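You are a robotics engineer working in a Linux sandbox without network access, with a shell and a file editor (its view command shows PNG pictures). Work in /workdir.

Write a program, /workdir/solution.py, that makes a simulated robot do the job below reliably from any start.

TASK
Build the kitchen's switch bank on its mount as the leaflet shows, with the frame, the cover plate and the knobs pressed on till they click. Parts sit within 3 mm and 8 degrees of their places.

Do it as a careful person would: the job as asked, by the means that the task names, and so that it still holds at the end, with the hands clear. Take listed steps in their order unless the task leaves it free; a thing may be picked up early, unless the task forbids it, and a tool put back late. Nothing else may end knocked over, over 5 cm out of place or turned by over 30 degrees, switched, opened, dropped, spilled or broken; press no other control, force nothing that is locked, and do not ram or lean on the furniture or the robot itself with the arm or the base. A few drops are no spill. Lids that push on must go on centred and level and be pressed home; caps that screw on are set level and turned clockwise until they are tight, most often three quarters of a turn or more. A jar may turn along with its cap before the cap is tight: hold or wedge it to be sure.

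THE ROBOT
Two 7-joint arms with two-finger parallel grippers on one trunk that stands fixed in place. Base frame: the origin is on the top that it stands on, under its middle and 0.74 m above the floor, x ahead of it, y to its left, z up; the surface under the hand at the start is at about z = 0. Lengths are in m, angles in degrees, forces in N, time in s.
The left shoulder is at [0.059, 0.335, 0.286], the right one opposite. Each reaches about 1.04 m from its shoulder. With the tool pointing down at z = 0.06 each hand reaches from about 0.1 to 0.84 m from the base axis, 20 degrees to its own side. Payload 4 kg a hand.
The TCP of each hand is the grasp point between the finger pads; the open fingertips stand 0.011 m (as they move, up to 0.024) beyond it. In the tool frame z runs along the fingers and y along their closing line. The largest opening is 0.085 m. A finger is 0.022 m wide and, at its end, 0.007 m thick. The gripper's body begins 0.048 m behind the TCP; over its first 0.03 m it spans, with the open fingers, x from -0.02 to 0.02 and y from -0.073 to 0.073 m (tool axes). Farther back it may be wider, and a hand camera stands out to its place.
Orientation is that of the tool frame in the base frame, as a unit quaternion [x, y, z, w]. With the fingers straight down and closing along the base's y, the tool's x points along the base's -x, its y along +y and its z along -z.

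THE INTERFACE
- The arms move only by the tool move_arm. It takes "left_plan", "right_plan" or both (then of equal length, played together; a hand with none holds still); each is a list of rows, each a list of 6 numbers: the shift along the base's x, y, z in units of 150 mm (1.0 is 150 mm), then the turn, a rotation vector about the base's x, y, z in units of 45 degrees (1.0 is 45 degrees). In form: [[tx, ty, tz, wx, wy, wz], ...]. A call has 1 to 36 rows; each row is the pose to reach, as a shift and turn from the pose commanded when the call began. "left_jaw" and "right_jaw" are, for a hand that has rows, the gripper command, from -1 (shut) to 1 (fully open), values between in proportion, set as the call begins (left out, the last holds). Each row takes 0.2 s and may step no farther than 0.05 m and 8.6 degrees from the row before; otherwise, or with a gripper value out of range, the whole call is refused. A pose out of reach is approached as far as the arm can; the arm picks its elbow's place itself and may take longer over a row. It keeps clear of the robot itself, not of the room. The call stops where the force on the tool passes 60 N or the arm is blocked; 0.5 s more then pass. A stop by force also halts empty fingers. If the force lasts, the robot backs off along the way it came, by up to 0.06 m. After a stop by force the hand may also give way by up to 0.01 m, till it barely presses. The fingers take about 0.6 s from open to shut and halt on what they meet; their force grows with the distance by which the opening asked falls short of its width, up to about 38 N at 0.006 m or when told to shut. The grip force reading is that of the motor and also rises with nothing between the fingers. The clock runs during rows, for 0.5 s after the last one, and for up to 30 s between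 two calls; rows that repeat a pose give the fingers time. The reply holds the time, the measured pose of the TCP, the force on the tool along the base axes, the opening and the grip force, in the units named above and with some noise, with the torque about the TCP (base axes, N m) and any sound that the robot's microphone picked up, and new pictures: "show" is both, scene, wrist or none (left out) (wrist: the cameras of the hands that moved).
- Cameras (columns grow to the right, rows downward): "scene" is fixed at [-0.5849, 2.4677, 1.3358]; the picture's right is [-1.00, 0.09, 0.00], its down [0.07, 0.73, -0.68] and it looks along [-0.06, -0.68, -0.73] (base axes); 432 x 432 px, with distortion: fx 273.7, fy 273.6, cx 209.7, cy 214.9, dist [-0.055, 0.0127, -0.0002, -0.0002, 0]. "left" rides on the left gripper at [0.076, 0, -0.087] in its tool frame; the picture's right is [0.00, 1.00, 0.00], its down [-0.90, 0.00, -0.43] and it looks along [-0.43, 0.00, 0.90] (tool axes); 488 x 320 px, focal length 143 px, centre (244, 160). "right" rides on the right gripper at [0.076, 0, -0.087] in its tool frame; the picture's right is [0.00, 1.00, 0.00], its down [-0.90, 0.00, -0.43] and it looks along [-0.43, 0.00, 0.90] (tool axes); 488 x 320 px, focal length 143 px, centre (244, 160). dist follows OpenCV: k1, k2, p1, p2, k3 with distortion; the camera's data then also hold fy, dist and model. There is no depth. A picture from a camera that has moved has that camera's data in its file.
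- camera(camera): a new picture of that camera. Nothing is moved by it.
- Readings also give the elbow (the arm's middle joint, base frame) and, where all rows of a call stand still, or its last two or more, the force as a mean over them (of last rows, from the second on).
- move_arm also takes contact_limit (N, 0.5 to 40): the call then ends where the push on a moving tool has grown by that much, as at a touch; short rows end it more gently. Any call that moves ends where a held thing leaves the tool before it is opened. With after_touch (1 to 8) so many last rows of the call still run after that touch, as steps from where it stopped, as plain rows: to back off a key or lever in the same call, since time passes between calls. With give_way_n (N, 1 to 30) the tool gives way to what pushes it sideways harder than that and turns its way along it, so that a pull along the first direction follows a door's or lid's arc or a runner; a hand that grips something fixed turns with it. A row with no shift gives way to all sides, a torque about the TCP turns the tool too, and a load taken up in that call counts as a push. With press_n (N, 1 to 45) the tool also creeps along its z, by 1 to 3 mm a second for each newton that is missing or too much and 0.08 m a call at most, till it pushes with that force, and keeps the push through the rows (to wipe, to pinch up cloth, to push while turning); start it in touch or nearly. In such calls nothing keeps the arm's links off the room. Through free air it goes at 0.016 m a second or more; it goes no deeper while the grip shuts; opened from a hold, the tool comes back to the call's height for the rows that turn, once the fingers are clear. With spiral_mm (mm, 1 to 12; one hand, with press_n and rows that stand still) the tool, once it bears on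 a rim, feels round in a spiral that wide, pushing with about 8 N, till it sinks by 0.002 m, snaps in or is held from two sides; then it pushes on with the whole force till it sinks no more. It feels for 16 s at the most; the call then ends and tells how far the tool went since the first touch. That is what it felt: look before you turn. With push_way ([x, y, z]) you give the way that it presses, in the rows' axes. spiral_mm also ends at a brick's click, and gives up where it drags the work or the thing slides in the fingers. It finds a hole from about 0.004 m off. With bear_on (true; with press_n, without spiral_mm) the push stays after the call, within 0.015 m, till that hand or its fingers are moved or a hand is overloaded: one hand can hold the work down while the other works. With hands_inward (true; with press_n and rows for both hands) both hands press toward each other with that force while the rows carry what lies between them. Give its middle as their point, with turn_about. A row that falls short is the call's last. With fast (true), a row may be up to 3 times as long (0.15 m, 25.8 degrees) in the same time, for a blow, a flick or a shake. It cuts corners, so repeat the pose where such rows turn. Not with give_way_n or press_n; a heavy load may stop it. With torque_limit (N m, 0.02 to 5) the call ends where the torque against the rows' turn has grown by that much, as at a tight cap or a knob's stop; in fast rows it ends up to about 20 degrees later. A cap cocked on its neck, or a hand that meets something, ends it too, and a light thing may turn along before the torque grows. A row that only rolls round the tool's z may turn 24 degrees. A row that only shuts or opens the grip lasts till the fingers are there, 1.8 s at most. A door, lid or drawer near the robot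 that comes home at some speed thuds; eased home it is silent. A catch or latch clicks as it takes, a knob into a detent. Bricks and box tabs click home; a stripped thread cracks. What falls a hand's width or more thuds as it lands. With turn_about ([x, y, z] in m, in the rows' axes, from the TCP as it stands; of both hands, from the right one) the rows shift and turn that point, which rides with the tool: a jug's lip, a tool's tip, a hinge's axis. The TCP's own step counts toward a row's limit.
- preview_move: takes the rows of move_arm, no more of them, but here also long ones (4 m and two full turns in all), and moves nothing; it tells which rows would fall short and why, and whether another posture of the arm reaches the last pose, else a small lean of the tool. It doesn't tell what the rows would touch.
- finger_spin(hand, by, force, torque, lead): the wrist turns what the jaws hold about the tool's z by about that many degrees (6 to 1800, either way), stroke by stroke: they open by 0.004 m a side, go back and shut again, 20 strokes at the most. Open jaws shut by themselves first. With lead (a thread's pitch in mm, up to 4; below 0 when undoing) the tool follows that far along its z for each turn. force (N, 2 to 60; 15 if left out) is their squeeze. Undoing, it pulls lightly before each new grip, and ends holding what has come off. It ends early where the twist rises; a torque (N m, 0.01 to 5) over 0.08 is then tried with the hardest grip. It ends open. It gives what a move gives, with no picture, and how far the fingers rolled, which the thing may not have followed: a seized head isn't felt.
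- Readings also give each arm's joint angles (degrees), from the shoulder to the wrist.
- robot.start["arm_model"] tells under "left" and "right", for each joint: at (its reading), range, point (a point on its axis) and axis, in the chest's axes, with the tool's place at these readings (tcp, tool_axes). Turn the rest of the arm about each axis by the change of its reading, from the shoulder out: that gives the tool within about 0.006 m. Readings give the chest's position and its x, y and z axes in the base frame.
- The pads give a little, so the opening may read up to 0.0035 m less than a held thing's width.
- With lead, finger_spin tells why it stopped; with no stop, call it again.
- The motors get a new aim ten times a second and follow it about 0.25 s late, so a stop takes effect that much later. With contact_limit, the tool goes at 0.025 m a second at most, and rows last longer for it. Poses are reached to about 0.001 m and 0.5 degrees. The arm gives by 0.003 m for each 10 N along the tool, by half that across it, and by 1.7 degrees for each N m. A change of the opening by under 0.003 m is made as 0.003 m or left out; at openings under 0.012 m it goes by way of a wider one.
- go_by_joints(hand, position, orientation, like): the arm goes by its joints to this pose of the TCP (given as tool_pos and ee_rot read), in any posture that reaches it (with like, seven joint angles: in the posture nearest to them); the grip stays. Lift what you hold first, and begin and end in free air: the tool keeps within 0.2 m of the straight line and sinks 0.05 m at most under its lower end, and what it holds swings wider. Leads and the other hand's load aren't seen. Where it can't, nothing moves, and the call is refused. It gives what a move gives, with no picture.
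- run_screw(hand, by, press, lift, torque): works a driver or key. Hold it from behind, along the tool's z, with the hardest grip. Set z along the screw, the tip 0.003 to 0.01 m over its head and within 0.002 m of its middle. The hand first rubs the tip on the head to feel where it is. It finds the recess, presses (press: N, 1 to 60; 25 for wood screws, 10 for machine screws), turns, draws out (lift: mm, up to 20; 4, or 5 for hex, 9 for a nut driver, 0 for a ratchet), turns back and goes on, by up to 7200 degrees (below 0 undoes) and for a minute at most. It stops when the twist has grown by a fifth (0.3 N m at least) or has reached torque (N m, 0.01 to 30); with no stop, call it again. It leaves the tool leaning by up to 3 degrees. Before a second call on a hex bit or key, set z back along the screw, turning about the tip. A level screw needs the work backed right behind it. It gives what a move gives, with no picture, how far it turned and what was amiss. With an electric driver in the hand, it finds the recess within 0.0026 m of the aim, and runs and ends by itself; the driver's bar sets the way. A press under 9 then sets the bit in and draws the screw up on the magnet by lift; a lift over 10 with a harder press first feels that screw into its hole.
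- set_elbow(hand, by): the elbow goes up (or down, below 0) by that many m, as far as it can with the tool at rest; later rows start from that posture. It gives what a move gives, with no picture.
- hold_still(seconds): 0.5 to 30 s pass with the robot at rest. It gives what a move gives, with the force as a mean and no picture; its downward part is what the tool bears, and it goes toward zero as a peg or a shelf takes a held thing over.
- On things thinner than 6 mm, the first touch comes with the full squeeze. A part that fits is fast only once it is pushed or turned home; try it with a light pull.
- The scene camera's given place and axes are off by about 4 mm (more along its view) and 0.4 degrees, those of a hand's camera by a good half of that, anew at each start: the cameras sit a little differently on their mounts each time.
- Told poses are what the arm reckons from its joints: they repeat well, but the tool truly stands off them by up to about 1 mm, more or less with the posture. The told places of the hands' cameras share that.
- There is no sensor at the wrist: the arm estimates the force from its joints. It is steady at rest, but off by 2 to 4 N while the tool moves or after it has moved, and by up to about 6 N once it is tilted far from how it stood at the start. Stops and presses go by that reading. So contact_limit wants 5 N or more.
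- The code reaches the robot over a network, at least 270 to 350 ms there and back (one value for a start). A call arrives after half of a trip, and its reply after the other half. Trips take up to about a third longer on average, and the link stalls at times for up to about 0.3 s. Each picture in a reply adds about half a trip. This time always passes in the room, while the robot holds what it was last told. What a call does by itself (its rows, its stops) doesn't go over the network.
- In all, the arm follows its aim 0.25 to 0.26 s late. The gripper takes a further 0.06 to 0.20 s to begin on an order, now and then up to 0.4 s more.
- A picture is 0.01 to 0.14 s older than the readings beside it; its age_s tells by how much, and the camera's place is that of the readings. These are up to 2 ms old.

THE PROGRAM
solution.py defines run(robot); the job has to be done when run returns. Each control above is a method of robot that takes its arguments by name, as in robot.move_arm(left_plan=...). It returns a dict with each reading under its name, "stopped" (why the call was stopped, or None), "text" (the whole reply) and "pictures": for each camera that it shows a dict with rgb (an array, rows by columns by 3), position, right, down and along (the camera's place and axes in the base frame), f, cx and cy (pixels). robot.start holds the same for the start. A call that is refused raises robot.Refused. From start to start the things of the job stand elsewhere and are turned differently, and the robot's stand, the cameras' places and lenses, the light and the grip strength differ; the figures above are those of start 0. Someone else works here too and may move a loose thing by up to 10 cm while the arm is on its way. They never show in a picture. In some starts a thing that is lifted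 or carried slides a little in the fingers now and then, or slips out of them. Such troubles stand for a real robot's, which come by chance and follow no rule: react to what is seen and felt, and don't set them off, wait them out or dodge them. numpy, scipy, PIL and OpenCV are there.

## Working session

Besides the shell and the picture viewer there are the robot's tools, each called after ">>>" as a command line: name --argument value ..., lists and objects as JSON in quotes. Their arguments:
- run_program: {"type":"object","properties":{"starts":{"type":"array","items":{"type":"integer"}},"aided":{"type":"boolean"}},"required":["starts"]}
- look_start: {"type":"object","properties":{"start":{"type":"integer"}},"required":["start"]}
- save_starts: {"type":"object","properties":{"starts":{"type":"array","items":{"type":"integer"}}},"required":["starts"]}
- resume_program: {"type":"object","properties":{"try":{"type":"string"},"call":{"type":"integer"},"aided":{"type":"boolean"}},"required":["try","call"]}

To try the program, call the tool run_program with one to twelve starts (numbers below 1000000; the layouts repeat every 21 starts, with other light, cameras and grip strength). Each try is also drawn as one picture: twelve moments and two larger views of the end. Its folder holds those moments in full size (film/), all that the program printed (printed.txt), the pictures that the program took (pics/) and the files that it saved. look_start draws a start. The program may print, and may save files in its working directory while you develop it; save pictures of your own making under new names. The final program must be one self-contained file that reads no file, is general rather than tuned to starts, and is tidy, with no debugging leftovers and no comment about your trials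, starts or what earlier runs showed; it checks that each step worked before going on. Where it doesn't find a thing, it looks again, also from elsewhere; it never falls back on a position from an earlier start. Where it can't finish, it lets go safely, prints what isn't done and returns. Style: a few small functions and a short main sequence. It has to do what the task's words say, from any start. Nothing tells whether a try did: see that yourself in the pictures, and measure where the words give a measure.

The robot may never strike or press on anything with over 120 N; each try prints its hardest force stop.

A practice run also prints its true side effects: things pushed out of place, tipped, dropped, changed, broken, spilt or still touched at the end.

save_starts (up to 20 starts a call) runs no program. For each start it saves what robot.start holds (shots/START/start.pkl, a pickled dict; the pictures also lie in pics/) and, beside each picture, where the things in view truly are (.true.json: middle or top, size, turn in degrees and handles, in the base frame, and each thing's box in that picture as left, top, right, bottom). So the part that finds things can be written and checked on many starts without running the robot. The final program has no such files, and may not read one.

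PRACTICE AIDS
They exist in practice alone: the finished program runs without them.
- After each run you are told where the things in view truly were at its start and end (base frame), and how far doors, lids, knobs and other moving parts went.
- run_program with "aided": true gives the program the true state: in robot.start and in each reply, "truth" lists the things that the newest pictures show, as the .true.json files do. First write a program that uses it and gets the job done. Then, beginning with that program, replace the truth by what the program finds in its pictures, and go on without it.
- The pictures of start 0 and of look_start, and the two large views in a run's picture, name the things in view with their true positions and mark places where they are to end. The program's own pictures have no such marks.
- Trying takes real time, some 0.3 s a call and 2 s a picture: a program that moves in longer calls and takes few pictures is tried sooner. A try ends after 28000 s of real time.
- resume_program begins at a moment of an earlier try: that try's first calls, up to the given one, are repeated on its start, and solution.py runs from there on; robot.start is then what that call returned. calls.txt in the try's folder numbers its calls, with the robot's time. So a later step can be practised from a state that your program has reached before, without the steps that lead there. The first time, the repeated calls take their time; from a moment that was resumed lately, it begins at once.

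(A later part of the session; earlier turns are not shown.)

```bash
cd /workdir && cat src/3_vision.py src/4_find.py
```

```text
# ---------------------------------------------------------------- seeing

def tint(rgb):
    """Green over red and green over blue, as logarithms."""
    return np.log((rgb[..., 1:2] + 4) / (rgb[..., ::2] + 4))


class View:
    """The hand camera's newest picture, with the pose of the hand and what has changed since an earlier view from there."""

    def __init__(self, hand, earlier):
        picture = hand.reply["pictures"]["left"]
        self.rgb = cv2.GaussianBlur(picture["rgb"].astype(np.float32), (0, 0), 0.6)
        self.told = rigid(picture["position"], Rot.from_matrix(np.c_[picture["right"], picture["down"], picture["along"]]))
        self.tint = tint(cv2.GaussianBlur(self.rgb, (0, 0), 0.6))
        self.f, self.centre = picture["f"], np.array([picture["cx"], picture["cy"]]) - 0.5
        self.tool, self.joints = hand.at, hand.joints
        self.hand = [box.put(hand.at) for box in hand_boxes(hand.opening)[:11]]
        self.correct(hand.camera_error)
        self.changed = self.differences(earlier) if earlier else None

    def correct(self, camera_error):
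        self.camera = self.told @ twist(camera_error)
        self.eye = self.camera[:3, 3]

    def project(self, points):
        local = (points - self.eye) @ self.camera[:3, :3]
        return self.centre + self.f * local[..., :2] / np.maximum(local[..., 2:], 1e-3)

    def on_level(self, pixels, z):
        rays = np.c_[(pixels - self.centre) / self.f, np.ones(len(pixels))] @ self.camera[:3, :3].T
        return self.eye + rays * (z - self.eye[2]) / np.minimum(rays[:, 2:], -0.05)

    def sample(self, pixels, image=None):
        grid = pixels.reshape(len(pixels), -1, 2).astype(np.float32)
        values = cv2.remap(self.rgb if image is None else image, grid, None, cv2.INTER_LINEAR, borderMode=cv2.BORDER_REPLICATE)
        return values.reshape(pixels.shape[:-1] + values.shape[2:])

    def sees(self, points, blockers=()):
        seen = (np.abs(self.project(points) - self.centre) < self.centre - 3).all(-1)
        for boxes, margin in ((self.hand, 0.0012), (blockers, -0.0002)):
            for box in boxes:
                seen[seen] = ~box.hides(points[seen], self.eye, margin)
        return seen

    def differences(self, earlier):
        pixels = np.indices(self.rgb.shape[:2])[::-1].reshape(2, -1).T
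        then = earlier.sample(earlier.project(self.on_level(pixels, 0.03)).reshape(*self.rgb.shape[:2], 2))
        ratio = cv2.GaussianBlur(np.log((self.rgb + 15) / (then + 15)), (0, 0), 0.8)
        changed = np.float32(norm(ratio - np.median(ratio, (0, 1)), axis=2) > 0.15)
        return cv2.morphologyEx(changed, cv2.MORPH_CLOSE, np.ones((3, 3), np.uint8))

    def outline(self, things, blockers=()):
        """The samples of the things' edges that this picture shows: points and directions."""
        shown = []
        for thing in things:
            edges = thing.shape.edges
            to_eye = moved(inv(thing.at), self.eye[None]) - edges[:, :3]
            one, two = (to_eye * edges[:, 6:9]).sum(1) > 0, (to_eye * edges[:, 9:12]).sum(1) > 0
            edges = edges[np.where(edges[:, 12] > 0, one != two, one | two)]
            shown.append(np.c_[moved(thing.at, edges[:, :3]), edges[:, 3:6] @ thing.at[:3, :3].T])
        shown = np.vstack(shown)
        return shown[self.sees(shown[:, :3], [*boxes_of(things), *blockers])]

    def across(self, edges, shift=np.eye(4)):
        """The pixels of these samples, and the directions along and across their edges."""
        pixels = self.project(moved(shift, edges[:, :3]))
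        along = self.project(moved(shift, edges[:, :3] + MM * edges[:, 3:])) - pixels
        along /= norm(along, axis=-1, keepdims=True) + 1e-9
        return pixels, along, along[..., ::-1] * (-1, 1)

    def contrast(self, edges, shifts):
        """For each shift, how many of the samples then lie on an edge of the picture that runs their way."""
        pixels, along, normal = self.across(edges, shifts)
        light = self.sample(pixels).mean(-1) + 25
        step, drift = (norm(self.sample(pixels + 0.7 * way) - self.sample(pixels - 0.7 * way), axis=-1) / light for way in (normal, along))
        return ((step - drift) / (step + drift + 0.12)).sum(1)

    def snap(self, edges, reach):
        """Find the picture's edge within reach pixels of each sample: samples, found pixels, normals and weights."""
        if not len(edges):
            return np.zeros((0, 3)), np.zeros((0, 2)), np.zeros((0, 2)), np.zeros(0)
        pixels, along, normal = self.across(edges)
        steps = np.arange(-reach - 1, reach + 1.01, 0.25)
        line = pixels[:, None] + steps[:, None] * normal[:, None]
        profile = sum(self.sample(line + side * along[:, None]) for side in (-0.8, 0, 0.8)) / 3
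        slope, steps = norm(profile[:, 6:] - profile[:, :-6], axis=2), steps[4:-4]
        before, here, after = slope[:, :-2], slope[:, 1:-1], slope[:, 2:]
        merit = np.sqrt(here) * np.exp(-(steps / reach) ** 2) * ((here >= before) & (here > after))
        pick = np.arange(len(edges)), merit.argmax(1)
        shift = steps[pick[1]] + 0.125 * (before - after)[pick] / np.minimum((before + after - 2 * here)[pick], -1e-6)
        weight = (merit[pick] > 0) * np.clip((here[pick] - 3) / 12, 0, 1)
        return edges[:, :3], pixels + np.clip(shift, -reach, reach)[:, None] * normal, normal, weight


def misfit(view, shift, snapped):
    points, found, normal, _ = snapped
    return ((view.project(moved(shift, points)) - found) * normal).sum(-1)


ON_TABLE = (10, 10, 0.1, 0.05, 0.05, 15)


def fit(views, things, freedom=ON_TABLE, blockers=(), pivot=None, reaches=(4, 3, 2, 1.5, 1.5)):
    """Lay the edges of things on those of the pictures; freedom is how far they may be off, in mm and degrees of the pivot's axes.

    Gives the shift that takes them there, and the share of the edges in view that were found.
    """
    pivot = things[0].at if pivot is None else pivot
    sigma = np.r_[np.multiply(freedom[:3], MM), np.radians(freedom[3:])]

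    def shift(six):
        return pivot @ twist(six) @ inv(pivot)

    six = np.zeros(6)
    for reach in reaches:
        back, now = inv(shift(six)), [thing.put(shift(six)) for thing in things]
        snaps = [view.snap(view.outline(now, blockers), reach) for view in views]
        strength = np.concatenate([snapped[3] for snapped in snaps])
        if len(strength) < 12:
            return np.eye(4), 0.0
        for _ in range(3):
            trials = np.array([shift(six + nudge) @ back for nudge in np.eye(7, 6, -1) * 1e-5])
            errors = np.hstack([misfit(view, trials, snapped) for view, snapped in zip(views, snaps)])
            slope = (errors[1:] - errors[0]) / 1e-5
            weighted = slope * strength / (1 + (errors[0] / (0.3 * reach)) ** 2)
            six -= np.linalg.solve(weighted @ slope.T + np.diag(sigma ** -2), weighted @ errors[0] + six / sigma ** 2)
    return shift(six), float(np.mean(strength * np.exp(-(errors[0] / 0.8) ** 2)))


def refit(views, thing, freedom=ON_TABLE, blockers=(), **options):
    shift, share = fit(views, [thing], freedom, blockers, **options)
    return thing.put(shift), share


def search(views, thing, spans, blockers=(), pivot=None):
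    """Try every shift of a grid; spans gives its values in mm and degrees for each of the pivot's axes. Gives the thing and its score."""
    pivot = thing.at if pivot is None else pivot
    six = np.array(list(product(*spans)), float)
    shifts = pivot @ rigid(six[:, :3] * MM, Rot.from_rotvec(six[:, 3:], degrees=True)) @ inv(pivot)
    total, count = np.zeros(len(shifts)), 5
    for view in views:
        edges, weight = view.outline([thing], blockers), min(1, (0.3 / apart(view.camera, thing.at)) ** 3)
        if len(edges):
            total, count = total + weight * view.contrast(edges, shifts), count + weight * len(edges)
    return thing.put(shifts[total.argmax()]), total.max() / count


def span(reach, step):
    return np.arange(-(reach // step), reach // step + 1) * step


def blobs(mask, least):
    count, labels, stats, _ = cv2.connectedComponentsWithStats(mask.astype(np.uint8))
    return [np.argwhere(labels == i) for i in range(1, count) if stats[i, cv2.CC_STAT_AREA] >= least]


def bounds(points):
    """Middle, width, length and yaw of the least oblong round the points, with its length along its own y."""
    middle, (a, b), yaw = cv2.minAreaRect(np.float32(points[:, :2]))
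    return np.array(middle), min(a, b), max(a, b), yaw if a < b else yaw + 90


def find_mount(views):
    """The mount, by the blue strip at its end."""
    best, best_share = None, 0.4
    for view in views:
        red, green, blue = np.moveaxis(view.rgb, 2, 0)
        for blob in blobs((blue > 1.5 * red + 8) & (blue > 1.25 * green + 5), 30):
            middle, wide, long, yaw = bounds(view.on_level(blob[:, ::-1], 0.04))
            if 0.085 < long < 0.125 and wide < 0.03 and norm(middle) < 1 and (best is None or abs(norm(middle - best[:2, 3]) - 0.139) > 0.02):
                for side in (90, -90):
                    guess = Thing("mount", pose((*middle, 0), yaw + side) @ pose((0, -0.139, 0)))
                    mount, share = refit(views, guess, (10, 10, 4, 1, 1, 10), reaches=(6, 5, 4, 3, 2, 2))
                    if share > best_share:
                        best, best_share = mount.at, share
    return best


def calibrate(views, mount):
    """Solve for the camera's true seat on the hand and for the mount, from views with the hand turned different ways."""
    sigma = np.r_[[3 * MM] * 3, [0.007] * 3, 1, 1, 0.3 * MM, 1] / 8
    values = np.r_[np.zeros(6), mount[:2, 3], 0, yaw_of(mount)]
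    prior = values.copy()

    def apply(x):
        for view in views:
            view.correct(x[:6])
        return pose(x[6:9], x[9])

    def errors(x):
        shift = apply(x) @ inv(at)
        return np.concatenate([misfit(view, shift, snapped) * snapped[3] for view, snapped in zip(views, snaps)])

    for reach in (6, 4, 3, 2, 1.5):
        at = apply(values)
        snaps = [view.snap(view.outline([Thing("mount", at)], ROBOT_BOXES), reach) for view in views]
        values = least_squares(lambda x: np.r_[np.arcsinh(errors(x) * 4 / reach) * reach / 4, (x - prior) / sigma / 8], values,
                               x_scale="jac", max_nfev=8).x
    return values[:6], apply(values)



# ---------------------------------------------------------------- finding the loose things

CELL = 2 * MM
FAMILIES = {  # looks; heights and yaws of the search in the chart; further turns and reach (mm, degrees) in the pictures; least merit
    "leaflet": ([("leaflet", "upright")], [0.006], span(12, 2), [0], (4, 40), 2, 1.2),
    "cover": ([("cover", "upright"), ("cover", "head down")], [0.018, 0.005], span(90, 3), [0, 180], (4, 4), 2, 1.6),
    "frame": ([("frame", "upright")], [0.005], span(90, 3), [0], (4, 4), 2, 1.3),
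    "module": ([("white", "upright"), ("dimmer", "upright")], [0.028], range(0, 180, 30), [0, 45, 90, 135], (4, 4), 20, 1.3),
    "knob": ([("knob", "upright")], [0.011], [0], [0], (4, 4), 0, 1.25)}


def family_of(thing):
    return "module" if thing.kind in MODULES else thing.kind


def grid(low, high, z):
    return np.stack(np.meshgrid(np.arange(low[0], high[0], CELL), np.arange(low[1], high[1], CELL), z, indexing="ij"), -1)[:, :, 0]


def depth_in(boxes, points):
    return np.min([box.distance(points) for box in boxes], 0)


def lump(cloud):
    """A stand-in for the part that a cloud of points belongs to."""
    middle, _, long, yaw = bounds(cloud)
    kind, at = "lump", pose(cloud.mean(0))
    if long > 0.15:
        (x, y, z), middle = np.polyfit(moved(inv(pose((*middle, 0), yaw)), cloud)[:, 1], cloud, 1)
        kind, at = "long lump", pose(middle, np.degrees(np.arctan2(-x, y)), roll=np.degrees(np.arctan(z)))
    return Thing(kind, raised(at, max(np.percentile(moved(inv(at), cloud)[:, 2], 5) - 0.01, -at[2, 3])))


def distinct(rated):
    """Pairs of merit and thing, the best first, without the worse ones at the same place."""
    kept = []
    for merit, thing in sorted(rated, key=lambda pair: -pair[0]):
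        if all(apart(thing.footing, other.footing) > 0.018 for _, other in kept):
            kept.append((merit, thing))
    return kept


def table_tint(views, mount):
    points = grid(mount[:2, 3] - (0.2, 0.3), mount[:2, 3] + (0.2, 0.3), 0)[::5, ::5].reshape(-1, 3)
    seen = [view.sample(view.project(points), view.tint)[view.sees(points, Thing("mount", mount).boxes + ROBOT_BOXES)] for view in views]
    return np.median(np.vstack(seen), 0)


class Chart:
    """What is left of the space over the bench when every ray that meets the green top is carved away."""

    def __init__(self, views, mount):
        self.views, self.green = views, table_tint(views, mount)
        self.floor = grid(mount[:2, 3] - (0.34, 0.46), mount[:2, 3] + (0.42, 0.42), 0)
        self.bare = []
        for view in views:
            off = self.green - view.tint
            bare = np.clip(1 - np.maximum(off @ (0.55, 0.83) / 0.16, np.abs(off @ (0.83, -0.55)) / 0.2 - 0.8), 0, 1)
            pixels = np.argwhere(bare > 0)
            bare[tuple(pixels[~view.sees(view.on_level(pixels[:, ::-1], 0), ROBOT_BOXES)].T)] = 0
            self.bare.append(bare.astype(np.float32))

    def solid(self, z, step=1):
        points = self.floor[::step, ::step] + (0, 0, z)
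        free = [view.sample(view.project(points), bare) * np.clip((0.75 - norm(points - view.eye, axis=2)) / 0.3, 0, 1)
                for view, bare in zip(self.views, self.bare)]
        return np.float32(np.clip(1.25 - 1.5 * np.max(free, 0), 0, 1))

    def guesses(self, thing, z, yaws, taken, count):
        """The places on the table where the thing, turned by one of the yaws, best fills the slice at height z."""
        solid, size = self.solid(z), round(np.abs(thing.shape.edges[:, :3]).max() / CELL + 12) * CELL
        patch, scores = grid((-size, -size), (size + MM, size + MM), z), []
        for yaw in yaws:
            depth = depth_in(thing.put(pose(yaw=yaw)).boxes, patch)
            inside, round_it = depth < -0.4 * MM, (depth > 2 * MM) & (depth < 8 * MM)
            scores.append(cv2.filter2D(solid, -1, np.float32(2 * inside / inside.sum() - round_it / round_it.sum())) - 1)
        score, best_yaw = np.max(scores, 0), np.argmax(scores, 0)
        score[depth_in(taken, self.floor + (0, 0, 4 * MM)) < 6 * MM] = 0
        for _ in range(count):
            cell = np.unravel_index(score.argmax(), score.shape)
            if score[cell] > 0.1:
                yield thing.put(pose(self.floor[cell], yaws[best_yaw[cell]])), score[cell]
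            score[norm(self.floor - self.floor[cell], axis=2) < 0.02] = 0

    def find(self, family, taken, count):
        """The count best things of a family, by how well they fill the chart and fit the pictures' edges."""
        looks, heights, yaws, flips, reach, turn, least = FAMILIES[family]
        guesses = (guess for z in heights for guess in self.guesses(resting(*looks[0]), z, yaws, taken, count + 5))
        rated = []
        while sum(merit > least + 0.5 for merit, _ in distinct(rated)) < count and (pair := next(guesses, None)):
            guess, fill = pair
            tries = [locate(self.views, resting(*look).put(guess.at @ pose(yaw=flip)), taken, reach, turn) for look in looks for flip in flips]
            thing, score = max(tries, key=lambda found: found[1])
            rated.append((fill + 2 * score + self.silhouette(thing), thing))
            SC(family, thing, fill, score, tries)
        D(family, np.array([m for m, _ in distinct(rated)]))
        return [thing for merit, thing in distinct(rated)[:count] if merit > least]

    def likeliest(self, kind, taken):
        """The best guess of where a small part of this kind may lie on its side, or None."""
        guesses = self.guesses(resting(kind, "flat"), 0.015, range(0, 180, 45), taken, 12)
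        return max(guesses, key=lambda pair: pair[1] + self.silhouette(pair[0]), default=[None])[0]

    def lumps(self, known, supports, handled):
        """Clouds of points that rest on a support, are not carved away, and have changed in most views or lie in the handled boxes."""
        views = [view for view in self.views if view.changed is not None]
        if not views:
            return []
        heights = np.arange(3 * MM, 0.095, 2 * CELL)
        points = np.array([self.floor[::2, ::2] + (0, 0, z) for z in heights])
        changed = np.array([[view.sample(view.project(level), view.changed) for level in points] for view in views])
        solid = np.array([self.solid(z, 2) > 0.5 for z in heights])
        new = solid & (changed.sum(0) > 1.5)
        weights = np.array([view.sees(points[new], known) / norm(points[new] - view.eye, axis=1) ** 3 for view in views])
        new[new] = ((weights * changed[:, new]).sum(0) > 0.8 * weights.sum(0)) & (np.count_nonzero(weights, 0) > 1)
        new[solid] |= depth_in(handled + [TABLE], points[solid]) < 0
        new[new] = depth_in(known, points[new]) > 2 * MM
        new = ndimage.binary_opening(new, np.ones((2, 2, 2)))
        labels, count = ndimage.label(ndimage.binary_dilation(new, iterations=2))
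        clouds = sorted((points[new & (labels == i + 1)] for i in range(count)), key=len, reverse=True)
        D('clouds', [(len(c), *np.round(c.mean(0) * 1e3).astype(int).tolist()) for c in clouds[:8]])
        return [cloud for cloud in clouds if len(cloud) > 25 and depth_in(supports + [TABLE], cloud).min() < 0.017][:4]

    def silhouette(self, thing):
        """How well the thing covers what is not bare table, with bare table round it."""
        total, weights = 0, 1e-6
        for view, bare in zip(self.views, self.bare):
            inside, weight = np.zeros(bare.shape, np.uint8), apart(view.camera, thing.at) ** -2
            for box in thing.boxes:
                cv2.fillConvexPoly(inside, cv2.convexHull(np.int32(view.project(box.corners) * 8)), 1, shift=3)
            if inside.sum() > 20 and view.sees(thing.corners).mean() > 0.7:
                round_it = cv2.dilate(inside, np.ones((7, 7), np.uint8)) > inside
                total, weights = total + weight * (bare[round_it].mean() / 2 - bare[inside > 0].mean()), weights + weight
        return total / weights

    def recognise(self, spot, kinds, blockers):
        """The small part of one of these kinds that rests on the table at this spot, whichever way up, or None."""
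        ways = [(kind, rest, yaw) for kind, rest, yaw in product(kinds, RESTS, range(0, 360, 45))
                if (kind in MODULES and (yaw < 180 or rest != "upright")) or (rest, yaw) == ("upright", 0) or (rest == "flat" and yaw < 180)]
        guesses = [resting(kind, rest).put(pose(yaw=yaw)) for kind, rest, yaw in ways]
        tries = [locate(self.views, guess.put(pose((spot - guess.middle) * (1, 1, 0))), blockers, (7, 7), 20) for guess in guesses]
        merits = [score + self.silhouette(thing) - 0.1 * (thing.kind == "knob" and not thing.upset) for thing, score in tries]
        thing = tries[np.argmax(merits)][0]
        D('ways', ' '.join('%s/%s %.2f' % (*key, max(s for (t, _), s in zip(tries, merits) if (t.kind, t.rest) == key)) for key in dict.fromkeys(way[:2] for way in ways)))
        if thing.kind == "knob":
            other = resting("knob", "flat" if thing.upset else "head down").put(thing.footing @ pose(yaw=180))
            D('plain', plainness(thing, self.views, blockers), plainness(other, self.views, blockers))
            thing = max(thing, other, key=lambda knob: plainness(knob, self.views, blockers))
        return thing if max(merits) > 0.35 else None

    def named(self, module, blockers):
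        """Tell the switches apart by the colour of the rocker."""
        if module.kind != "white" or module.upset:
            return module
        top = moved(module.at, np.array(list(product((-3, 0, 3), (-5, 0, 5), [38]))) * MM)
        seen = [view.sample(view.project(top), view.tint)[view.sees(top, blockers)] for view in self.views if apart(view.camera, module.at) < 0.45]
        reddish, bluish = self.green - np.median(np.vstack([*seen, self.green]), 0)
        module.kind = "orange" if bluish < -0.2 else "red" if reddish > 0.26 else "white"
        return module

    def clutter(self, known):
        """All that is neither bare table nor within the blur round the known boxes."""
        taken = (self.solid(4 * MM) > 0.6) & (depth_in(known, self.floor + (0, 0, 4 * MM)) > 0.03)
        taken = cv2.morphologyEx(np.uint8(taken), cv2.MORPH_OPEN, np.ones((3, 3), np.uint8))
        return Clutter(pose(self.floor.mean((0, 1))), np.r_[np.array(taken.shape) * CELL / 2, 0.085],
                       room=cv2.distanceTransform(1 - taken, cv2.DIST_L2, 5) * CELL)


@dataclass
class Clutter(Box):
    """Things of unknown shape, taken to be as high as the box; room tells how far each cell is from them."""
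    room: np.ndarray = None

    def distance(self, points):
        cells = ((self.local(points) + self.half)[..., :2] / CELL).astype(int).clip(0, np.array(self.room.shape) - 1)
        return np.maximum(self.room[cells[..., 0], cells[..., 1]], super().distance(points))


def locate(views, thing, blockers, reach, turn):
    """Search near a thing that rests on the table, then fit it. Gives the thing and its score."""
    views = [view for view in views if apart(view.camera, thing.at) < 0.6]
    step = 1 if thing.kind in ("frame", "cover", "leaflet") else 5
    turns = span(0 if thing.kind == "knob" and thing.rest != "flat" else turn, step)
    thing, _ = search(views, thing, [span(reach[0], 1.3), span(reach[1], 1.3), [0], [0], [0], turns], blockers, thing.footing)
    thing, _ = refit(views, thing, (2, 2, 0.01, 0.01, 0.01, step if len(turns) > 1 else 0.01), blockers, pivot=thing.footing, reaches=(2, 1.5, 1.5))
    return search(views, thing, [[0]] * 6, blockers)


def plainness(knob, views, blockers):
    """How bright the middle of a knob's top is against the rest of it; the hole of its underside would be dark."""
    spots = moved(knob.at, np.c_[np.vstack([(0, 0), ring(7)]), np.full(25, 13.5)] * MM)
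    lights = [view.sample(view.project(spots)).mean(1) + 10 for view in views
              if (view.eye - spots[0]) @ knob.at[:3, 2] > 0.3 * norm(view.eye - spots[0]) and view.sees(spots, blockers).mean() > 0.8]
    return np.median([light[0] / np.median(light[1:]) for light in lights] or [0.75])
```

```bash
cd /workdir && cat src/5_grasp.py src/6_bench.py; cat dev.py mk.sh strip.py exp_drop2.py
```

```text
# ---------------------------------------------------------------- choosing a grasp

HOVER = 0.055
PLAY = 14 * MM
LEANS = range(-18, 61, 6)
SYMMETRY = {"cover": [0], "knob": range(0, 360, 15)}


@dataclass(eq=False)
class Grasp:
    """The tool's pose in the thing's frame, the thing's width there, whether the pads hold it square, and their play as they come down."""
    tool: np.ndarray
    width: float
    cost: float
    square: bool = True
    play: float = PLAY

    @property
    def opening(self):
        return self.width + self.play

    def put(self, at):
        return replace(self, tool=at @ self.tool)


def pad(width, lean, lowest):
    """A leaning tool with its pads' lowest corner at a height in mm, and the points of a pad."""
    points = np.array(list(product(np.linspace(-11, 11, 23), [0], np.linspace(-37, 0, 38)))) * MM + (0, 0, fingertip(width * MM))
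    tool = tool_pose((0, 0, 0), 0, lean)
    tool = raised(tool, lowest * MM - moved(tool, points)[:, 2].min())
    return tool, moved(tool, points) / MM


def pinch(yaw, width, lowest, band, leans=LEANS, aside=(0,), cost=0.0, square=True):
    """Grasps with the pads' touch on a band of the thing's height centred, or aside; sizes in mm."""
    grasps = []
    for lean in leans:
        tool, points = pad(width, lean, lowest)
        middle = points[(points[:, 2] > band[0]) & (points[:, 2] < band[1]), 0].mean()
        grasps += [Grasp(pose(yaw=yaw) @ pose(((x - middle) * MM, 0, 0)) @ tool, width * MM, cost + ((lean - 15) / 15) ** 2 + abs(x), square)
                   for x in aside]
    return grasps


@lru_cache
def firm_grasps(kind):
    """Grasps that are good for fitting a part."""
    if kind == "frame":
        return pinch(0, 55, 1.5, (0, 8), range(0, 25, 6)) + pinch(90, 48, 1.5, (0, 8), cost=6)
    if kind == "cover":
        return pinch(90, 57, 4, (0, 21)) + pinch(-90, 57, 4, (0, 21))
    if kind == "knob":
        return pinch(0, 21, 2.5, (0, 14), aside=(-4, 0, 4))
    return pinch(0, 32, 18, (23, 31), aside=(-4, 0, 4)) + pinch(90, 24, 18, (23, 31), aside=(-4, 0, 4), cost=2)


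@lru_cache
def loose_grasps(kind, rest):
    """Grasps that are good enough to take a part out of a tight spot."""
    thing, grasps = resting(kind, rest), []
    if kind in LUMPS:
        yaws, width, play, aside = ([90], 52, 32 * MM, span(60, 30)) if thing.long else (range(0, 180, 15), 36, 20 * MM, [0])
        grasps = [replace(grasp, play=play, cost=grasp.cost / 6 + 2 * lowest) for yaw, lowest in product(yaws, np.arange(2.5, 27, 3))
                  for grasp in pinch(yaw, width, lowest, (0, lowest + 10), aside=aside, square=False)]
    elif thing.long:
        grasps = [replace(grasp, square=not thing.upset) for grasp in firm_grasps(kind)]
    else:
        lowests, band = ((18, 22), (23, 31)) if kind in MODULES and not thing.upset else ((2.5, 6), (0, 14))
        for yaw, lowest in product(range(0, 360 if thing.upset else 15 if kind == "knob" else 180, 15), lowests):
            width = np.ptp(thing.put(pose(yaw=-yaw)).corners[:, 1]) / MM + (kind == "knob")
            grasps += pinch(yaw, width, lowest, band, aside=(-5, 0, 5), square=False, cost=3 * (yaw % 90 > 0) + (lowest - lowests[0]) / 2)
    return [grasp.put(inv(thing.at)) for grasp in grasps]


@lru_cache
def turning_grasps(kind):
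    """Grasps from a slant, which clear the table both where the part stands on one end and where it lies on its side."""
    sides = [(0, 21, 21)] if kind == "knob" else [(0, 32, 24), (90, 24, 32)]
    grasps = []
    for (yaw, width, thick), lean, rest in product(sides, (-42, -30, -18, 48, 60, 72), ("upright", "head down")):
        tool, points = pad(width, lean, 14 if kind in MODULES and rest == "upright" else 2.5)
        x = 3 - thick / 2 - points[:, 0].min() if lean > 0 else thick / 2 - 3 - points[:, 0].max()
        grasps.append(Grasp(inv(resting(kind, rest).at) @ pose(yaw=yaw) @ pose((x * MM, 0, 0)) @ tool, width * MM, 0, False))
    return grasps


def pushes(thing, aside=(0, 0, 0), width=0, yaws=range(0, 360, 15)):
    """Ways of setting the fingertips on a part's top, so many mm apart and aside of its middle."""
    spot, top = pose(np.multiply(aside, MM)) @ thing.footing, resting(thing.kind, thing.rest).corners[:, 2].max() / MM
    return [replace(grasp, play=0).put(inv(thing.at) @ spot @ pose(yaw=yaw)) for yaw in yaws for grasp in pinch(0, width, top, (top - 1, top + 0.5))]


@dataclass(eq=False)
class Stand:
    """Where the tool takes or leaves a thing, the shift from there to where it hovers, and the arm's posture as it hovers."""
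    thing: Thing
    tool: np.ndarray
    lift: np.ndarray
    joints: np.ndarray
    cost: float


def stands(thing, grasp, obstacles, near, slants=(0, 0.06), turns=None):
    """The ways of coming down on a thing with this grasp, the best first; a slant comes in from the wrist's side."""
    found = []
    for turn in turns or SYMMETRY.get(thing.kind, (0, 180)):
        tool = thing.at @ pose(yaw=turn) @ grasp.tool
        if tool[2, 2] > -0.2 or abs(tool[2, 1]) > 0.3 or not in_reach(tool):
            continue
        snug = gaps([tool], hand_points(round(grasp.width / MM)), obstacles).min() + 2 * MM
        for slant in slants if snug > 0.5 * MM else ():
            lift = pose(yaw=yaw_of(tool))[:3, :3] @ (-slant, 0, HOVER)
            path = [pose(lift * share) @ tool for share in np.linspace(0, 1, 7)]
            gap = min(snug, gaps(path, hand_points(round(grasp.opening / MM)), obstacles).min())
            joints, cost = posture_for(path[-1], near, 1 / 150) if gap > 0.5 * MM and all(map(in_reach, path)) else (None, 0)
            if joints is not None:
                cost += posture_for(raised(tool, -8 * MM), joints, 1 / 30)[1] + max(0, 6 - gap / MM) ** 2 / 3 + 3 * bool(slant)
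                found.append(Stand(thing, tool, pose(lift), joints, cost))
                if gap > min(snug, 6 * MM) - MM:
                    break
    return sorted((stand for stand in found if stand.cost < np.inf), key=lambda stand: stand.cost)


def swings(thing, obstacles, near):
    """Ways of turning a long part end over end in its place, the best first: grasp, stand, and the tool's further poses.

    The hand lifts one end till the part hangs past the upright, stands the other end on the table and lowers the part round that.
    """
    wide, long, high = np.ptp(resting(thing.kind, "upright").corners, axis=0)
    between_pads, found = pose((long / 2 - 0.022, 0, high / 2)), []
    for yaw, lean in product((90, -90), (54, 42)):
        grasp, = pinch(0, wide / MM, 1.5, (0, high / MM), [lean], [between_pads[0, 3] / MM], square=False)
        place, tools = thing.footing @ pose(yaw=yaw), []
        for angle in (15, 35, 55, 75, 95, 115, 130, 145, 160, 177):
            far_end = (long * (min(angle / 115, 1) - 0.5), 0, high / 2 * abs(np.cos(np.radians(angle))) + 0.01 * (angle < 115))
            part = place @ pose(far_end, pitch=-angle) @ pose((long / 2, 0, -high / 2))
            tools.append(part @ between_pads @ pose(pitch=(160 - lean) * max(0, angle - 115) / 62) @ inv(between_pads) @ grasp.tool)
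        grasp = grasp.put(inv(thing.at) @ place)
        for stand in stands(thing, grasp, obstacles, near, [0], [0]):
            chain = list(accumulate(tools, lambda last, tool: posture_for(tool, last[0], 1 / 10) if last[1] < np.inf else last,
                                    initial=(stand.joints, stand.cost)))
            D('swing', yaw, lean, np.array([cost for _, cost in chain]), gaps(tools, hand_points(round(wide / MM)), obstacles).min(1) * 1e3)
            if max(cost for _, cost in chain[1:]) < 25 and gaps(tools, hand_points(round(wide / MM)), obstacles).min() > 2 * MM:
                found.append((sum(cost for _, cost in chain), grasp, stand, tools))
    return [way[1:] for way in sorted(found, key=lambda way: way[0])]


@dataclass(eq=False)
class Carry:
    """How a thing gets from where it is to another place."""
    grasp: Grasp
    take: Stand
    leave: Stand
    cost: float


def choose(bench, things, places, grasps):
    """The best way of carrying one of the things to one of the places, or None."""
    best, round_places = None, bench.obstacles(things[0] if len(things) == 1 else None)
    for grasp, place in product(sorted(grasps, key=lambda grasp: grasp.cost), places):
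        if best and grasp.cost + 4 > best.cost:
            break
        for leave, thing in product(stands(place, replace(grasp, play=PLAY), round_places, bench.hand.joints, [0])[:1], things):
            for take in stands(thing, grasp, bench.obstacles(thing), leave.joints):
                cost = grasp.cost + take.cost + leave.cost + bench.bad_luck(take) + bench.bad_luck(leave)
                if best is None or cost < best.cost:
                    best = Carry(grasp, take, leave, cost)
    return best


# ---------------------------------------------------------------- the bench

CAMERA = np.array([0.076, 0, -0.087])
UNKNOWN_ROOM = [block(3000, 3000, -100, 110), block(330, 2000, -200, 0, x=165).put(pose((0.43, 0.3, 0), pitch=-54))]
STRAY_PARTS = block(3000, 3000, -100, 40)
FIRST_LOOKS = [(0.28, 0.5), (0.28, 0.25), (0.25, 0.7), (0.3, 0.05)]
WIDE_LOOKS = [(-0.11, 0.2, -45), (0.05, 0.24, -90), (0.2, 0.22, 0), (0.17, 0, 0), (0.2, -0.22, 0), (0.05, -0.22, 90), (-0.11, -0.2, 60)]
CLOSE_LOOKS = [(0.02, -0.12), (0.1, 0), (0.02, 0.12)]


def leaflet_plan(mount):
    """The parts in their places, in the order of the leaflet's steps; the slots count from the mount's blue end."""
    slots = (3.5 - np.arange(8)) * PITCH
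    modules = ["dimmer"] * 4 + ["white"] * 2 + ["red", "orange"]
    return [thing.put(mount) for thing in (
        Thing("frame", pose((0, 0, 0.04))),
        *(Thing(kind, pose((0, y, 0.0255), 90)) for kind, y in zip(modules, slots)),
        Thing("cover", pose((0, 0, 0.04))),
        *(Thing("knob", pose((0, y, 0.062))) for y in slots[:4]))]


class Bench:
    """What is known of the bench: what is built, what is still to be fitted, the loose parts and what else is in the way."""

    def __init__(self, hand):
        self.hand = hand
        self.built, self.todo, self.loose = [], [], []
        self.tried, self.handled, self.searched, self.frame_rest = [], [], [], "upright"
        self.fixed, self.foreign = UNKNOWN_ROOM, None
        self.wide_views, self.close_views = [], []
        self.mount = self.floor = None

    def blockers(self, but=None):
        return ROBOT_BOXES + boxes_of(thing for thing in self.built + self.loose if thing is not but)

    def obstacles(self, but=None):
        return self.fixed + self.blockers(but)

    def bad_luck(self, stand):
        """The extra cost of a grasp that is like those tried in vain."""
        return 10 * sum(apart(stand.tool, tool) < 0.015 and turn_of(inv(tool) @ stand.tool).magnitude() < 0.3 for tool in self.tried)

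    def tries_at(self, thing):
        return sum(apart(thing.at, tool) < 0.06 for tool in self.tried)

    def go(self, target, joints=None):
        self.hand.travel(target, self.obstacles() + [STRAY_PARTS], joints)

    def look_from(self, eye, facing, tilt=10):
        """A view from about this place, as a list that is empty where the arm can't get there."""
        away = np.r_[(eye - SHOULDER)[:2], 0]
        eye = eye + away * max(0, 0.13 / norm(away) - 1)
        options = []
        for turn, lean in product(range(-120, 121, 15), (5, 15, 25, 35, 45)):
            tool = tool_pose(eye, facing + turn, lean) @ pose(-CAMERA)
            joints, cost = posture_for(tool, self.hand.joints)
            if joints is not None and gaps([tool], self.hand.points(), self.obstacles() + [STRAY_PARTS]).min() > 0.015:
                options.append((cost + (turn / 35) ** 2 + ((lean - tilt) / 12) ** 2, tool))
        for _, tool in sorted(options, key=lambda option: option[0])[:4]:
            with suppress(Trouble):
                self.go(tool)
                return [self.hand.look()]
        return []

    def look_wide(self, shift=(0, 0)):
        return [view for x, y, facing in WIDE_LOOKS for view in self.look_from(np.r_[self.mount[:2, 3] + (x, y) + shift, 0.28], facing)]

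    def look_near(self, spot):
        return [view for angle in (0, 120, 240) for view in self.look_from(moved(pose(spot, angle), np.array([[0.08, 0, 0.195]]))[0], angle, 35)]

    def look_again(self, earlier_views):
        self.hand.grip(0.085)
        views = []
        for earlier in earlier_views:
            with suppress(Trouble):
                self.go(earlier.tool, earlier.joints)
                views.append(self.hand.look(earlier))
        return views

    def first_survey(self):
        views = []
        for x, y in FIRST_LOOKS:
            if self.mount is None:
                views += self.look_from(np.array([x, y, 0.36]), 0)
                self.mount = find_mount(views)
        if self.mount is None:
            raise Trouble("the mount was not found")
        self.wide_views = self.look_wide()
        self.close_views = [view for xy in CLOSE_LOOKS for view in self.look_from(np.r_[self.mount[:2, 3] + xy, 0.26], 0, 25)]
        views += self.wide_views + self.close_views
        self.hand.camera_error, self.mount = calibrate(views, self.mount)
        D('cal', self.hand.camera_error * 1e3, six(self.mount))
        self.built, self.todo = [Thing("mount", self.mount)], leaflet_plan(self.mount)
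        self.take_stock(views)

    def take_stock(self, views):
        """Find the leaflet and the parts still to be fitted: the large ones, what has changed, the upright ones, then any others.

        Tells whether all of them stand upright on the table.
        """
        chart, found = Chart(views, self.mount), []

        def taken():
            return boxes_of(self.built + found) + ROBOT_BOXES

        def missing(family):
            return sum(family_of(goal) == family for goal in self.todo) - sum(family_of(thing) == family for thing in found)

        leaflet = chart.find("leaflet", taken(), 1)
        found += leaflet
        found += chart.find("cover", taken(), missing("cover"))
        found += [replace(frame, rest=self.frame_rest) for frame in chart.find("frame", taken(), missing("frame"))]
        clouds = [cloud for cloud in chart.lumps(taken(), boxes_of(self.built + found[len(leaflet):]), boxes_of(self.handled))
                  if not lump(cloud).long or any(map(missing, LONG_PARTS))]
        self.loose += map(lump, clouds)
        for cloud in clouds:
            D('lump', len(cloud), cloud.mean(0) * 1e3, cloud.min(0) * 1e3, cloud.max(0) * 1e3)
            small = not lump(cloud).long and cloud[:, 2].min() < 0.017
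            found.append(small and self.examine(cloud.mean(0), views, taken()) or lump(cloud))
        for family in ("module", "knob"):
            found += chart.find(family, taken(), missing(family))
        for family, kind in (("module", "white"), ("knob", "knob")) * 2:
            if missing(family) > 0 and self.foreign and (guess := chart.likeliest(kind, taken() + [self.foreign] + boxes_of(self.searched[-8:]))):
                part = self.examine(guess.middle, views, taken())
                (found if part else self.searched).append(part or guess)
        complete = all(missing(family) <= 0 for family in FAMILIES)
        self.loose = [chart.named(thing, boxes_of(self.built + leaflet) + ROBOT_BOXES) for thing in found[len(leaflet):]
                      if thing.kind not in LUMPS or not complete]
        D('found', ' '.join('%s%s(%.0f,%.0f,%.0f)' % (t.kind, '/' + t.rest if t.upset else '', *t.footing[:2, 3] * 1e3, yaw_of(t.footing)) for t in found))
        self.floor = chart.floor
        clutter = chart.clutter(taken() + [block(0, 0, 0, 10, radius=130)])
        self.fixed, self.foreign = [TABLE, clutter] + (boxes_of(leaflet) or UNKNOWN_ROOM[1:]), clutter if complete else self.foreign
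        return complete and not any(thing.upset for thing in self.loose)

    def examine(self, spot, views, blockers):
        """Make out from close by which small part lies on the table at this spot, or None."""
        D('examine', spot * 1e3)
        kinds = {"white" if goal.kind in ("red", "orange") else goal.kind for goal in self.todo} & {"white", "dimmer", "knob"}
        views = self.look_near(spot * (1, 1, 0)) + sorted(views, key=lambda view: norm(view.eye - spot))[:3]
        return Chart(views, self.mount).recognise(spot, sorted(kinds), blockers)

    def free_places(self, thing, rest):
        """Up to six spots with room for this thing, near it and within easy reach; for each, the ways it could rest there."""
        step, yaws, spine = (6, range(0, 180, 15), span(110, 36)) if thing.long else (12, [0], np.zeros(1))
        spots = np.vstack([rigid(self.floor[::step, ::step].reshape(-1, 3), turn_of(pose(yaw=yaw))) for yaw in yaws])
        obstacles = [box for box in self.obstacles(None if thing.kind == "lump" else thing) if box is not TABLE]
        room = depth_in(obstacles, moved(spots, (np.outer(spine, (0, 1, 0)) + (0, 0, 4)) * MM)).min(1)
        cost = (norm(spots[:, :3, 3] - thing.at[:3, 3], axis=1) + 2 * np.abs(norm(spots[:, :2, 3] - SHOULDER[:2], axis=1) - 0.33)
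                - 5 * room.clip(0, 0.07))
        chosen = []
        for spot in spots[np.argsort(cost)][room[np.argsort(cost)] > 0.04]:
            if all(apart(spot, other) > 0.06 for other in chosen):
                chosen.append(spot)
        return [[resting(thing.kind, rest).put(spot @ pose(yaw=yaw)) for yaw in range(0, 360, 180 if thing.long else 45)] for spot in chosen[:6]]

_run = run
def run(robot):
    import pickle, time, traceback, sys
    log = [('start', {}, robot.start)]
    class Spy:
        start = robot.start
        Refused = robot.Refused
        def __getattr__(s, name):
            def call(**kw):
                try:
                    r = getattr(robot, name)(**kw)
                except robot.Refused as e:
                    log.append((name, kw, {'refused': str(e)})); D('REFUSED', name, e); raise
                log.append((name, kw, r)); _N[0] += 1
                return r
            return call
    t0 = time.time()
    try:
        _run(Spy())
    finally:
        pickle.dump(log, open('log.pkl', 'wb'))
        D('real time', round(time.time() - t0))
        open('dev.txt', 'w').write('\n'.join(_L) + '\n')
_L = []; _N = [0]
def D(*a):
    with np.printoptions(precision=2, suppress=True, linewidth=200):
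        _L.append('[%d] ' % _N[0] + ' '.join(str(round(x, 4)) if isinstance(x, float) else str(x) for x in a))
SPIRAL = {}
def OFF(goal): return np.eye(4)
_KIND={'dimmer module':'dimmer','white switch':'white','red switch':'red','orange indicator':'orange','grid frame':'frame','cover plate':'cover','dimmer knob':'knob'}
def six(T): return np.r_[T[:3,3]*1e3, turn_of(T).as_rotvec(degrees=True)]
def say(hand, what, tool=None):
    r=hand.reply
    D(what, 'tcp', np.array(r['left_tool_pos'])*1e3, 'F', r['left_ft_force'], 'w', r['left_grip_width'], '' if tool is None else 'off %s' % np.round((hand.at[:3,3]-tool[:3,3])*1e3,1), (r['stopped'] or '')[:160].replace('stopped in row','row').replace('the force on the tool changed by as much as','F'), r.get('heard',''))
def truth(hand, thing):
    return [(u['centre'],u['yaw'],u['tilt']) for u in hand.reply.get('truth',[]) if u['name'] in _KIND and norm(np.array(u['centre'][:2])-thing.footing[:2,3])<.013] or ''
def HOOK(bench, carry): pass
def SC(*a): pass
def AFTER(bench): pass
#!/bin/sh
cd /workdir; cat src/*.py dev.py "$@" > solution.py; python -m py_compile solution.py
"""build the clean solution.py from src/*.py"""
import glob,re,ast,py_compile
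text=''.join(open(f).read() for f in sorted(glob.glob('src/*.py')))
out=[l for l in text.split('\n') if not re.match(r'\s*(D|say|SC|HOOK|AFTER)\(',l)]
text='\n'.join(out)
# unused 'share' results
for a,b in []: assert a in text; text=text.replace(a,b)
text=re.sub(r'\n{4,}','\n\n\n',text)
open('solution.py','w').write(text); py_compile.compile('solution.py',doraise=True)
for w in ('D(','say(','truth','six(inv','HOOK','SC('):
    for l in text.split('\n'):
        if re.search(r'(?<![A-Za-z_])'+re.escape(w),l): print('LEFT',l[:150])
print(len(text.split('\n')),'lines')

_dice = []
def HOOK(bench, carry):
    """practice only: drop some parts on purpose"""
    hand = bench.hand
    if not _dice: _dice.append(np.random.default_rng(int(abs(bench.loose[0].at[1, 3]) * 1e5) + SEED)); _dice.append(set())
    dice, done = _dice
    goal = bench.todo[0]
    if carry.leave.thing.at[2, 3] < 0.03 or goal in done or goal.kind not in DROP_KINDS: return
    done.add(goal)
    if dice.random() > (0.25 if goal.kind in MODULES else 0.4): return
    a, b = hand.at, carry.leave.lift @ carry.leave.tool
    share = dice.choice([0.0, 0.0, 0.2, 0.8, 1.0])
    if share > 0.5: bench.go(pose(np.r_[(a - b)[:2, 3] * (1 - share) + dice.normal(0, 0.01, 2), 0.005]) @ b)
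    elif share: bench.go(pose(np.r_[(b - a)[:2, 3] * share, 0.06 * share]) @ a)
    tip = Rot.from_rotvec(np.r_[dice.normal(0, 14, 2), 0] * (0.15 if goal.kind in ('frame', 'cover') else 1), degrees=True)
    hand.move(rigid(hand.at[:3, 3] + (0, 0, 0.004), tip * turn_of(hand.at)))
    hand.move(pose(np.r_[dice.normal(0, 0.01, 2), 0.005]) @ hand.at, step=0.01, opening=carry.grasp.opening + 0.01)
    hand.load = None
    hand.move(raised(hand.at, 0.04))
    D('DROP', goal.kind, share, six(hand.at)[:3])
    raise Trouble('dropped for practice')
SEED = 11
DROP_KINDS = MODULES + ('knob',)
```

```bash
cd /workdir && cat tl.py | head -30; grep -n "DROP" runs/026_start5/dev.txt | head; python tl.py 026_start5 235 285 | cut -c1-260 | head -60
```

```text
"""timeline of a dev run: python tl.py RUN a b [extra keys]"""
import sys,re
run,a,b=sys.argv[1],int(sys.argv[2]),int(sys.argv[3]); keys='==|TROUBLE|DROP|found|examine|stage|REFUSED'+''.join('|'+k for k in sys.argv[4:])
last=set()
for l in open(f'runs/{run}/dev.txt'):
    m=re.match(r'\[(\d+)\] ',l)
    if m and a<=int(m[1])<=b and re.match(r'\[\d+\] (%s)'%keys,l):
        l=re.sub(r' +',' ',l.strip()).replace('/upright','')
        if '] found' in l:
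            it=(l+' ').split('] found ')[1].replace('long lump','longlump').replace('head down','headdown').split()
            def key(s):
                m=re.match(r'(.*)\((-?\d+),(-?\d+)',s); return m[1],int(m[2]),int(m[3])
            new=[s for s in it if not any(key(s)[0]==k[0] and abs(key(s)[1]-k[1])+abs(key(s)[2]-k[2])<6 for k in last)]
            gone=[k for k in last if not any(key(s)[0]==k[0] and abs(key(s)[1]-k[1])+abs(key(s)[2]-k[2])<6 for s in it)]
            last={key(s) for s in it}; l=f'[{m[1]}] found +'+' '.join(new)+' -'+' '.join('%s(%d,%d)'%k for k in gone)
        print(re.sub(r'(\d\d\.\d)\d+',r'\1',l)[:200])
60:[160] DROP white 1.0 [256.  395.9 183.2]
[238] examine [ 21.3 375.2 11.7]
[248] examine [ 13.2 291.6 11.7]
[256] found +leaflet(510,453,2) cover(442,381,-3) lump(264,337,0) orange(343,574,89) red(262,636,113) white(153,310,95) knob(177,195,0) knob(234,181,0) knob(414,130,0) knob(485,158,-0) -
[256] stage upright [347.7 169.6 0. 0. 0. 45. ] lean 42.0
[256] == lump upright [264.2 336.5 33. 0. 0. 0. ] width 0.036 lean 42.0 cost 6.3383
```

```bash
cd /workdir && cat pics.py | head -30; cat t_k4.py | head -50; sed -n 1,80p lib.py | cut -c1-200
```

```text
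"""python pics.py RUN:call RUN:call ... [x0,y0,x1,y1 crop]; shows the picture of that call (or the next one)"""
import sys,cv2,numpy as np
from lib import getlog
args=sys.argv[1:]; crop=None
if ',' in args[-1]: crop=list(map(int,args.pop().split(',')))
ims=[];logs={};run=None
for a in args:
    if ':' in a: run,c=a.split(':')
    else: c=a
    if run not in logs: logs[run]=[e for e in getlog(run) if 'refused' not in e[2]]
    log=logs[run]; c=int(c)
    while not log[c][2].get('pictures',{}).get('left'): c+=1
    im=log[c][2]['pictures']['left']['rgb'][...,::-1].copy()
    if crop: im=cv2.resize(im[crop[1]:crop[3],crop[0]:crop[2]],(488,int(488*(crop[3]-crop[1])/(crop[2]-crop[0]))),interpolation=cv2.INTER_CUBIC)
    cv2.putText(im,f'{run[-7:]}:{c}',(3,14),0,.5,(0,255,255),1); ims.append(im)
while len(ims)%3 and len(ims)>3: ims.append(ims[0]*0)
cv2.imwrite('v/a.png',np.vstack([np.hstack(ims[i:i+3]) for i in range(0,len(ims),3)]))
from lib import *
import lib,time,sys
class Fake:
    Refused=KeyError
    def __init__(s,r): s.start=r
def bench_at(run,n,k):
    log=nlog(run); M=mount_of(run); cal=cal_of(run); hand=Hand(Fake(log[n][2])); hand.camera_error=cal
    B=Bench(hand); B.mount=M; plan=leaflet_plan(M); B.built=[Thing('mount',M)]+plan[:k]; B.todo=plan[k:]
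    V=[mkview(e[2],cal) for e in log[n-30:n+1] if 'left' in (e[2].get('pictures') or {})][-10:]
    d=lib.D; lib.D=lambda *a:None; B.take_stock(V); lib.D=d
    return B
if __name__=='__main__':
    B=bench_at('024_start4',439,13); th=B.loose[0]; print(th.kind,six(th.at))
    for r in (48,50,53):
        ROBOT_BOXES[0].radius=r*MM; t0=time.time()
        c=way_in(B,[th],B.todo[0]); print(r,c and (c.cost,np.degrees(np.arcsin(c.take.tool[2,0])),yaw_of(c.take.tool)),time.time()-t0)
        for a in (90,100,120,140,160,180):
            way=pose(yaw=a)[:3,0]; R=ranked(B,th,pushes(th,way)); print('  ',a,[(round(g.cost+s.cost),round(np.degrees(np.arcsin(s.tool[2,0]))),round(yaw_of(s.tool))) for g,s in R[:6]])
        R=ranked(B,th,pushes(th)); print('   mid',[(round(g.cost+s.cost),round(np.degrees(np.arcsin(s.tool[2,0]))),round(yaw_of(s.tool))) for g,s in R[:6]])
import glob,pickle,numpy as np,cv2
np.set_printoptions(precision=2,suppress=True,linewidth=200)
exec(compile(''.join(open(f).read() for f in sorted(glob.glob('/workdir/src/*.py'))),'sol','exec'))
def D(*a): print(*a)
def six(T): return np.r_[T[:3,3]*1e3, turn_of(T).as_rotvec(degrees=True)]
def getlog(run): return pickle.load(open(glob.glob(f'/workdir/runs/{run}/log.pkl')[0],'rb'))
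def mkview(r,k=np.zeros(6),earlier=None):
    from types import SimpleNamespace as N
    return View(N(reply=r,at=rigid(r['left_tool_pos'],Rot.from_quat(r['left_ee_rot'])),joints=np.array(r['left_joint angles']),opening=r['left_grip_width'],camera_error=k),earlier)
def views_of(log,k=np.zeros(6)):
    return [mkview(r,k) for n,kw,r in log[1:] if 'left' in (r.get('pictures') or {})]
def show(v,things=(),sc=2,crop=None,blockers=(),gamma=1):
    im=cv2.resize((255*(v.rgb[:,:,::-1]/255)**gamma).astype(np.uint8),None,fx=sc,fy=sc,interpolation=cv2.INTER_CUBIC)
    for t in things:
        e=v.outline([t],blockers)
        for u in (v.project(e[:,:3])+.5)*sc-.5: cv2.circle(im,(int(round(u[0])),int(round(u[1]))),0 if sc<4 else 1,(0,0,255),-1)
    return im if crop is None else im[crop[1]*sc:crop[3]*sc,crop[0]*sc:crop[2]*sc]
def tile(ims,cols,out='/workdir/v/a.png'):
    H=max(i.shape[0] for i in ims);W=max(i.shape[1] for i in ims)
    M=np.zeros(((len(ims)+cols-1)//cols*H,cols*W,3),np.uint8)
    for k,i in enumerate(ims):
        r,c=divmod(k,cols);M[r*H:r*H+i.shape[0],c*W:c*W+i.shape[1]]=i if i.ndim==3 else i[...,None]
    cv2.imwrite(out,M)
def survey_log(s): return pickle.load(open(f"/workdir/runs/{7 if s<10 else 8:03d}_start{s}/log.pkl","rb"))
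KIND={'dimmer module':'dimmer','white switch':'white','red switch':'red','orange indicator':'orange','grid frame':'frame','cover plate':'cover','dimmer knob':'knob'}
def truth_items(r):
    t=r.get('truth'); 
    if t is None: return []
    if isinstance(t,dict): t=[x for v in t.values() for x in (v['things'] if isinstance(v,dict) else v)]
    return t
def all_truth(log):
    T={}
    for n,kw,r in log:
        for t in truth_items(r): T[(t['name'],tuple(t['centre']))]=t
    return list(T.values())
import re
def cal_of(run):
    m=re.search(r'cal \[(.*?)\]',open(f'/workdir/runs/{run}/dev.txt').read()); return np.array(m[1].split(),float)*1e-3
def view_at(run,n):
    """the view returned by call number n (as in dev.txt)"""
    log=[e for e in getlog(run) if 'refused' not in e[2]]
    return mkview(log[n][2],cal_of(run))
def marks(run,word): return [int(l[1:l.index(']')]) for l in open(f'/workdir/runs/{run}/dev.txt') if l.split()[1:2]==[word]]
def nlog(run): return [e for e in getlog(run) if 'refused' not in e[2]]
def views_after(log,n,count,k):
    out=[]
    for e in log[n+1:]:
        if 'left' in (e[2].get('pictures') or {}): out.append((mkview(e[2],k),e[2]))
        if len(out)==count: break
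    return out
def mount_of(run):
    m=re.search(r'cal \[.*?\] \[(.*?)\]',open(f'/workdir/runs/{run}/dev.txt').read()); v=np.array(m[1].split(),float); return pose(v[:3]*1e-3,v[5])
def parts_in(replies):
    T={}
    for r in replies:
        for t in truth_items(r):
            if t['name'] in KIND and not any(u['name']==t['name'] and norm(np.subtract(u['centre'],t['centre']))<.004 for u in T.values()): T[(t['name'],tuple(t['centre']))]=t
    return list(T.values())
def crop_at(v,pt,r=30,sc=4,things=()):
    u=v.project(np.array([pt],float))[0].round().astype(int); u=np.clip(u,(r,r),(488-r,320-r))
    return show(v,things,sc=sc,crop=(u[0]-r,u[1]-r,u[0]+r,u[1]+r))
SCS=[]
def SC(*a): SCS.append(a)
import json
def pic_numbers(run): return sorted(int(re.search(r'(\d+)_left',f)[1]) for f in glob.glob(f'/workdir/runs/{run}/pics/*_left.png'))
def pic_view(run,n,k=np.zeros(6),earlier=None,opening=.085):
    f=f'/workdir/runs/{run}/pics/{n:03d}_left'; p=json.load(open(f+'.json')); p['rgb']=cv2.imread(f+'.png')[:,:,::-1].copy()
    cam=rigid(p['position'],Rot.from_matrix(np.c_[p['right'],p['down'],p['along']]))
    tool=cam@inv(rigid(CAMERA,Rot.from_matrix(np.c_[[0,1,0],[-.9,0,-.43],[-.43,0,.9]])))
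    return mkview({'pictures':{'left':p},'left_tool_pos':tool[:3,3],'left_ee_rot':turn_of(tool).as_quat(),'left_joint angles':[0]*7,'left_grip_width':opening},k,earlier)
def pic_cal(run):
    vs=[pic_view(run,n) for n in pic_numbers(run)[1:12]]
    return calibrate(vs,find_mount(vs[:1]))
```

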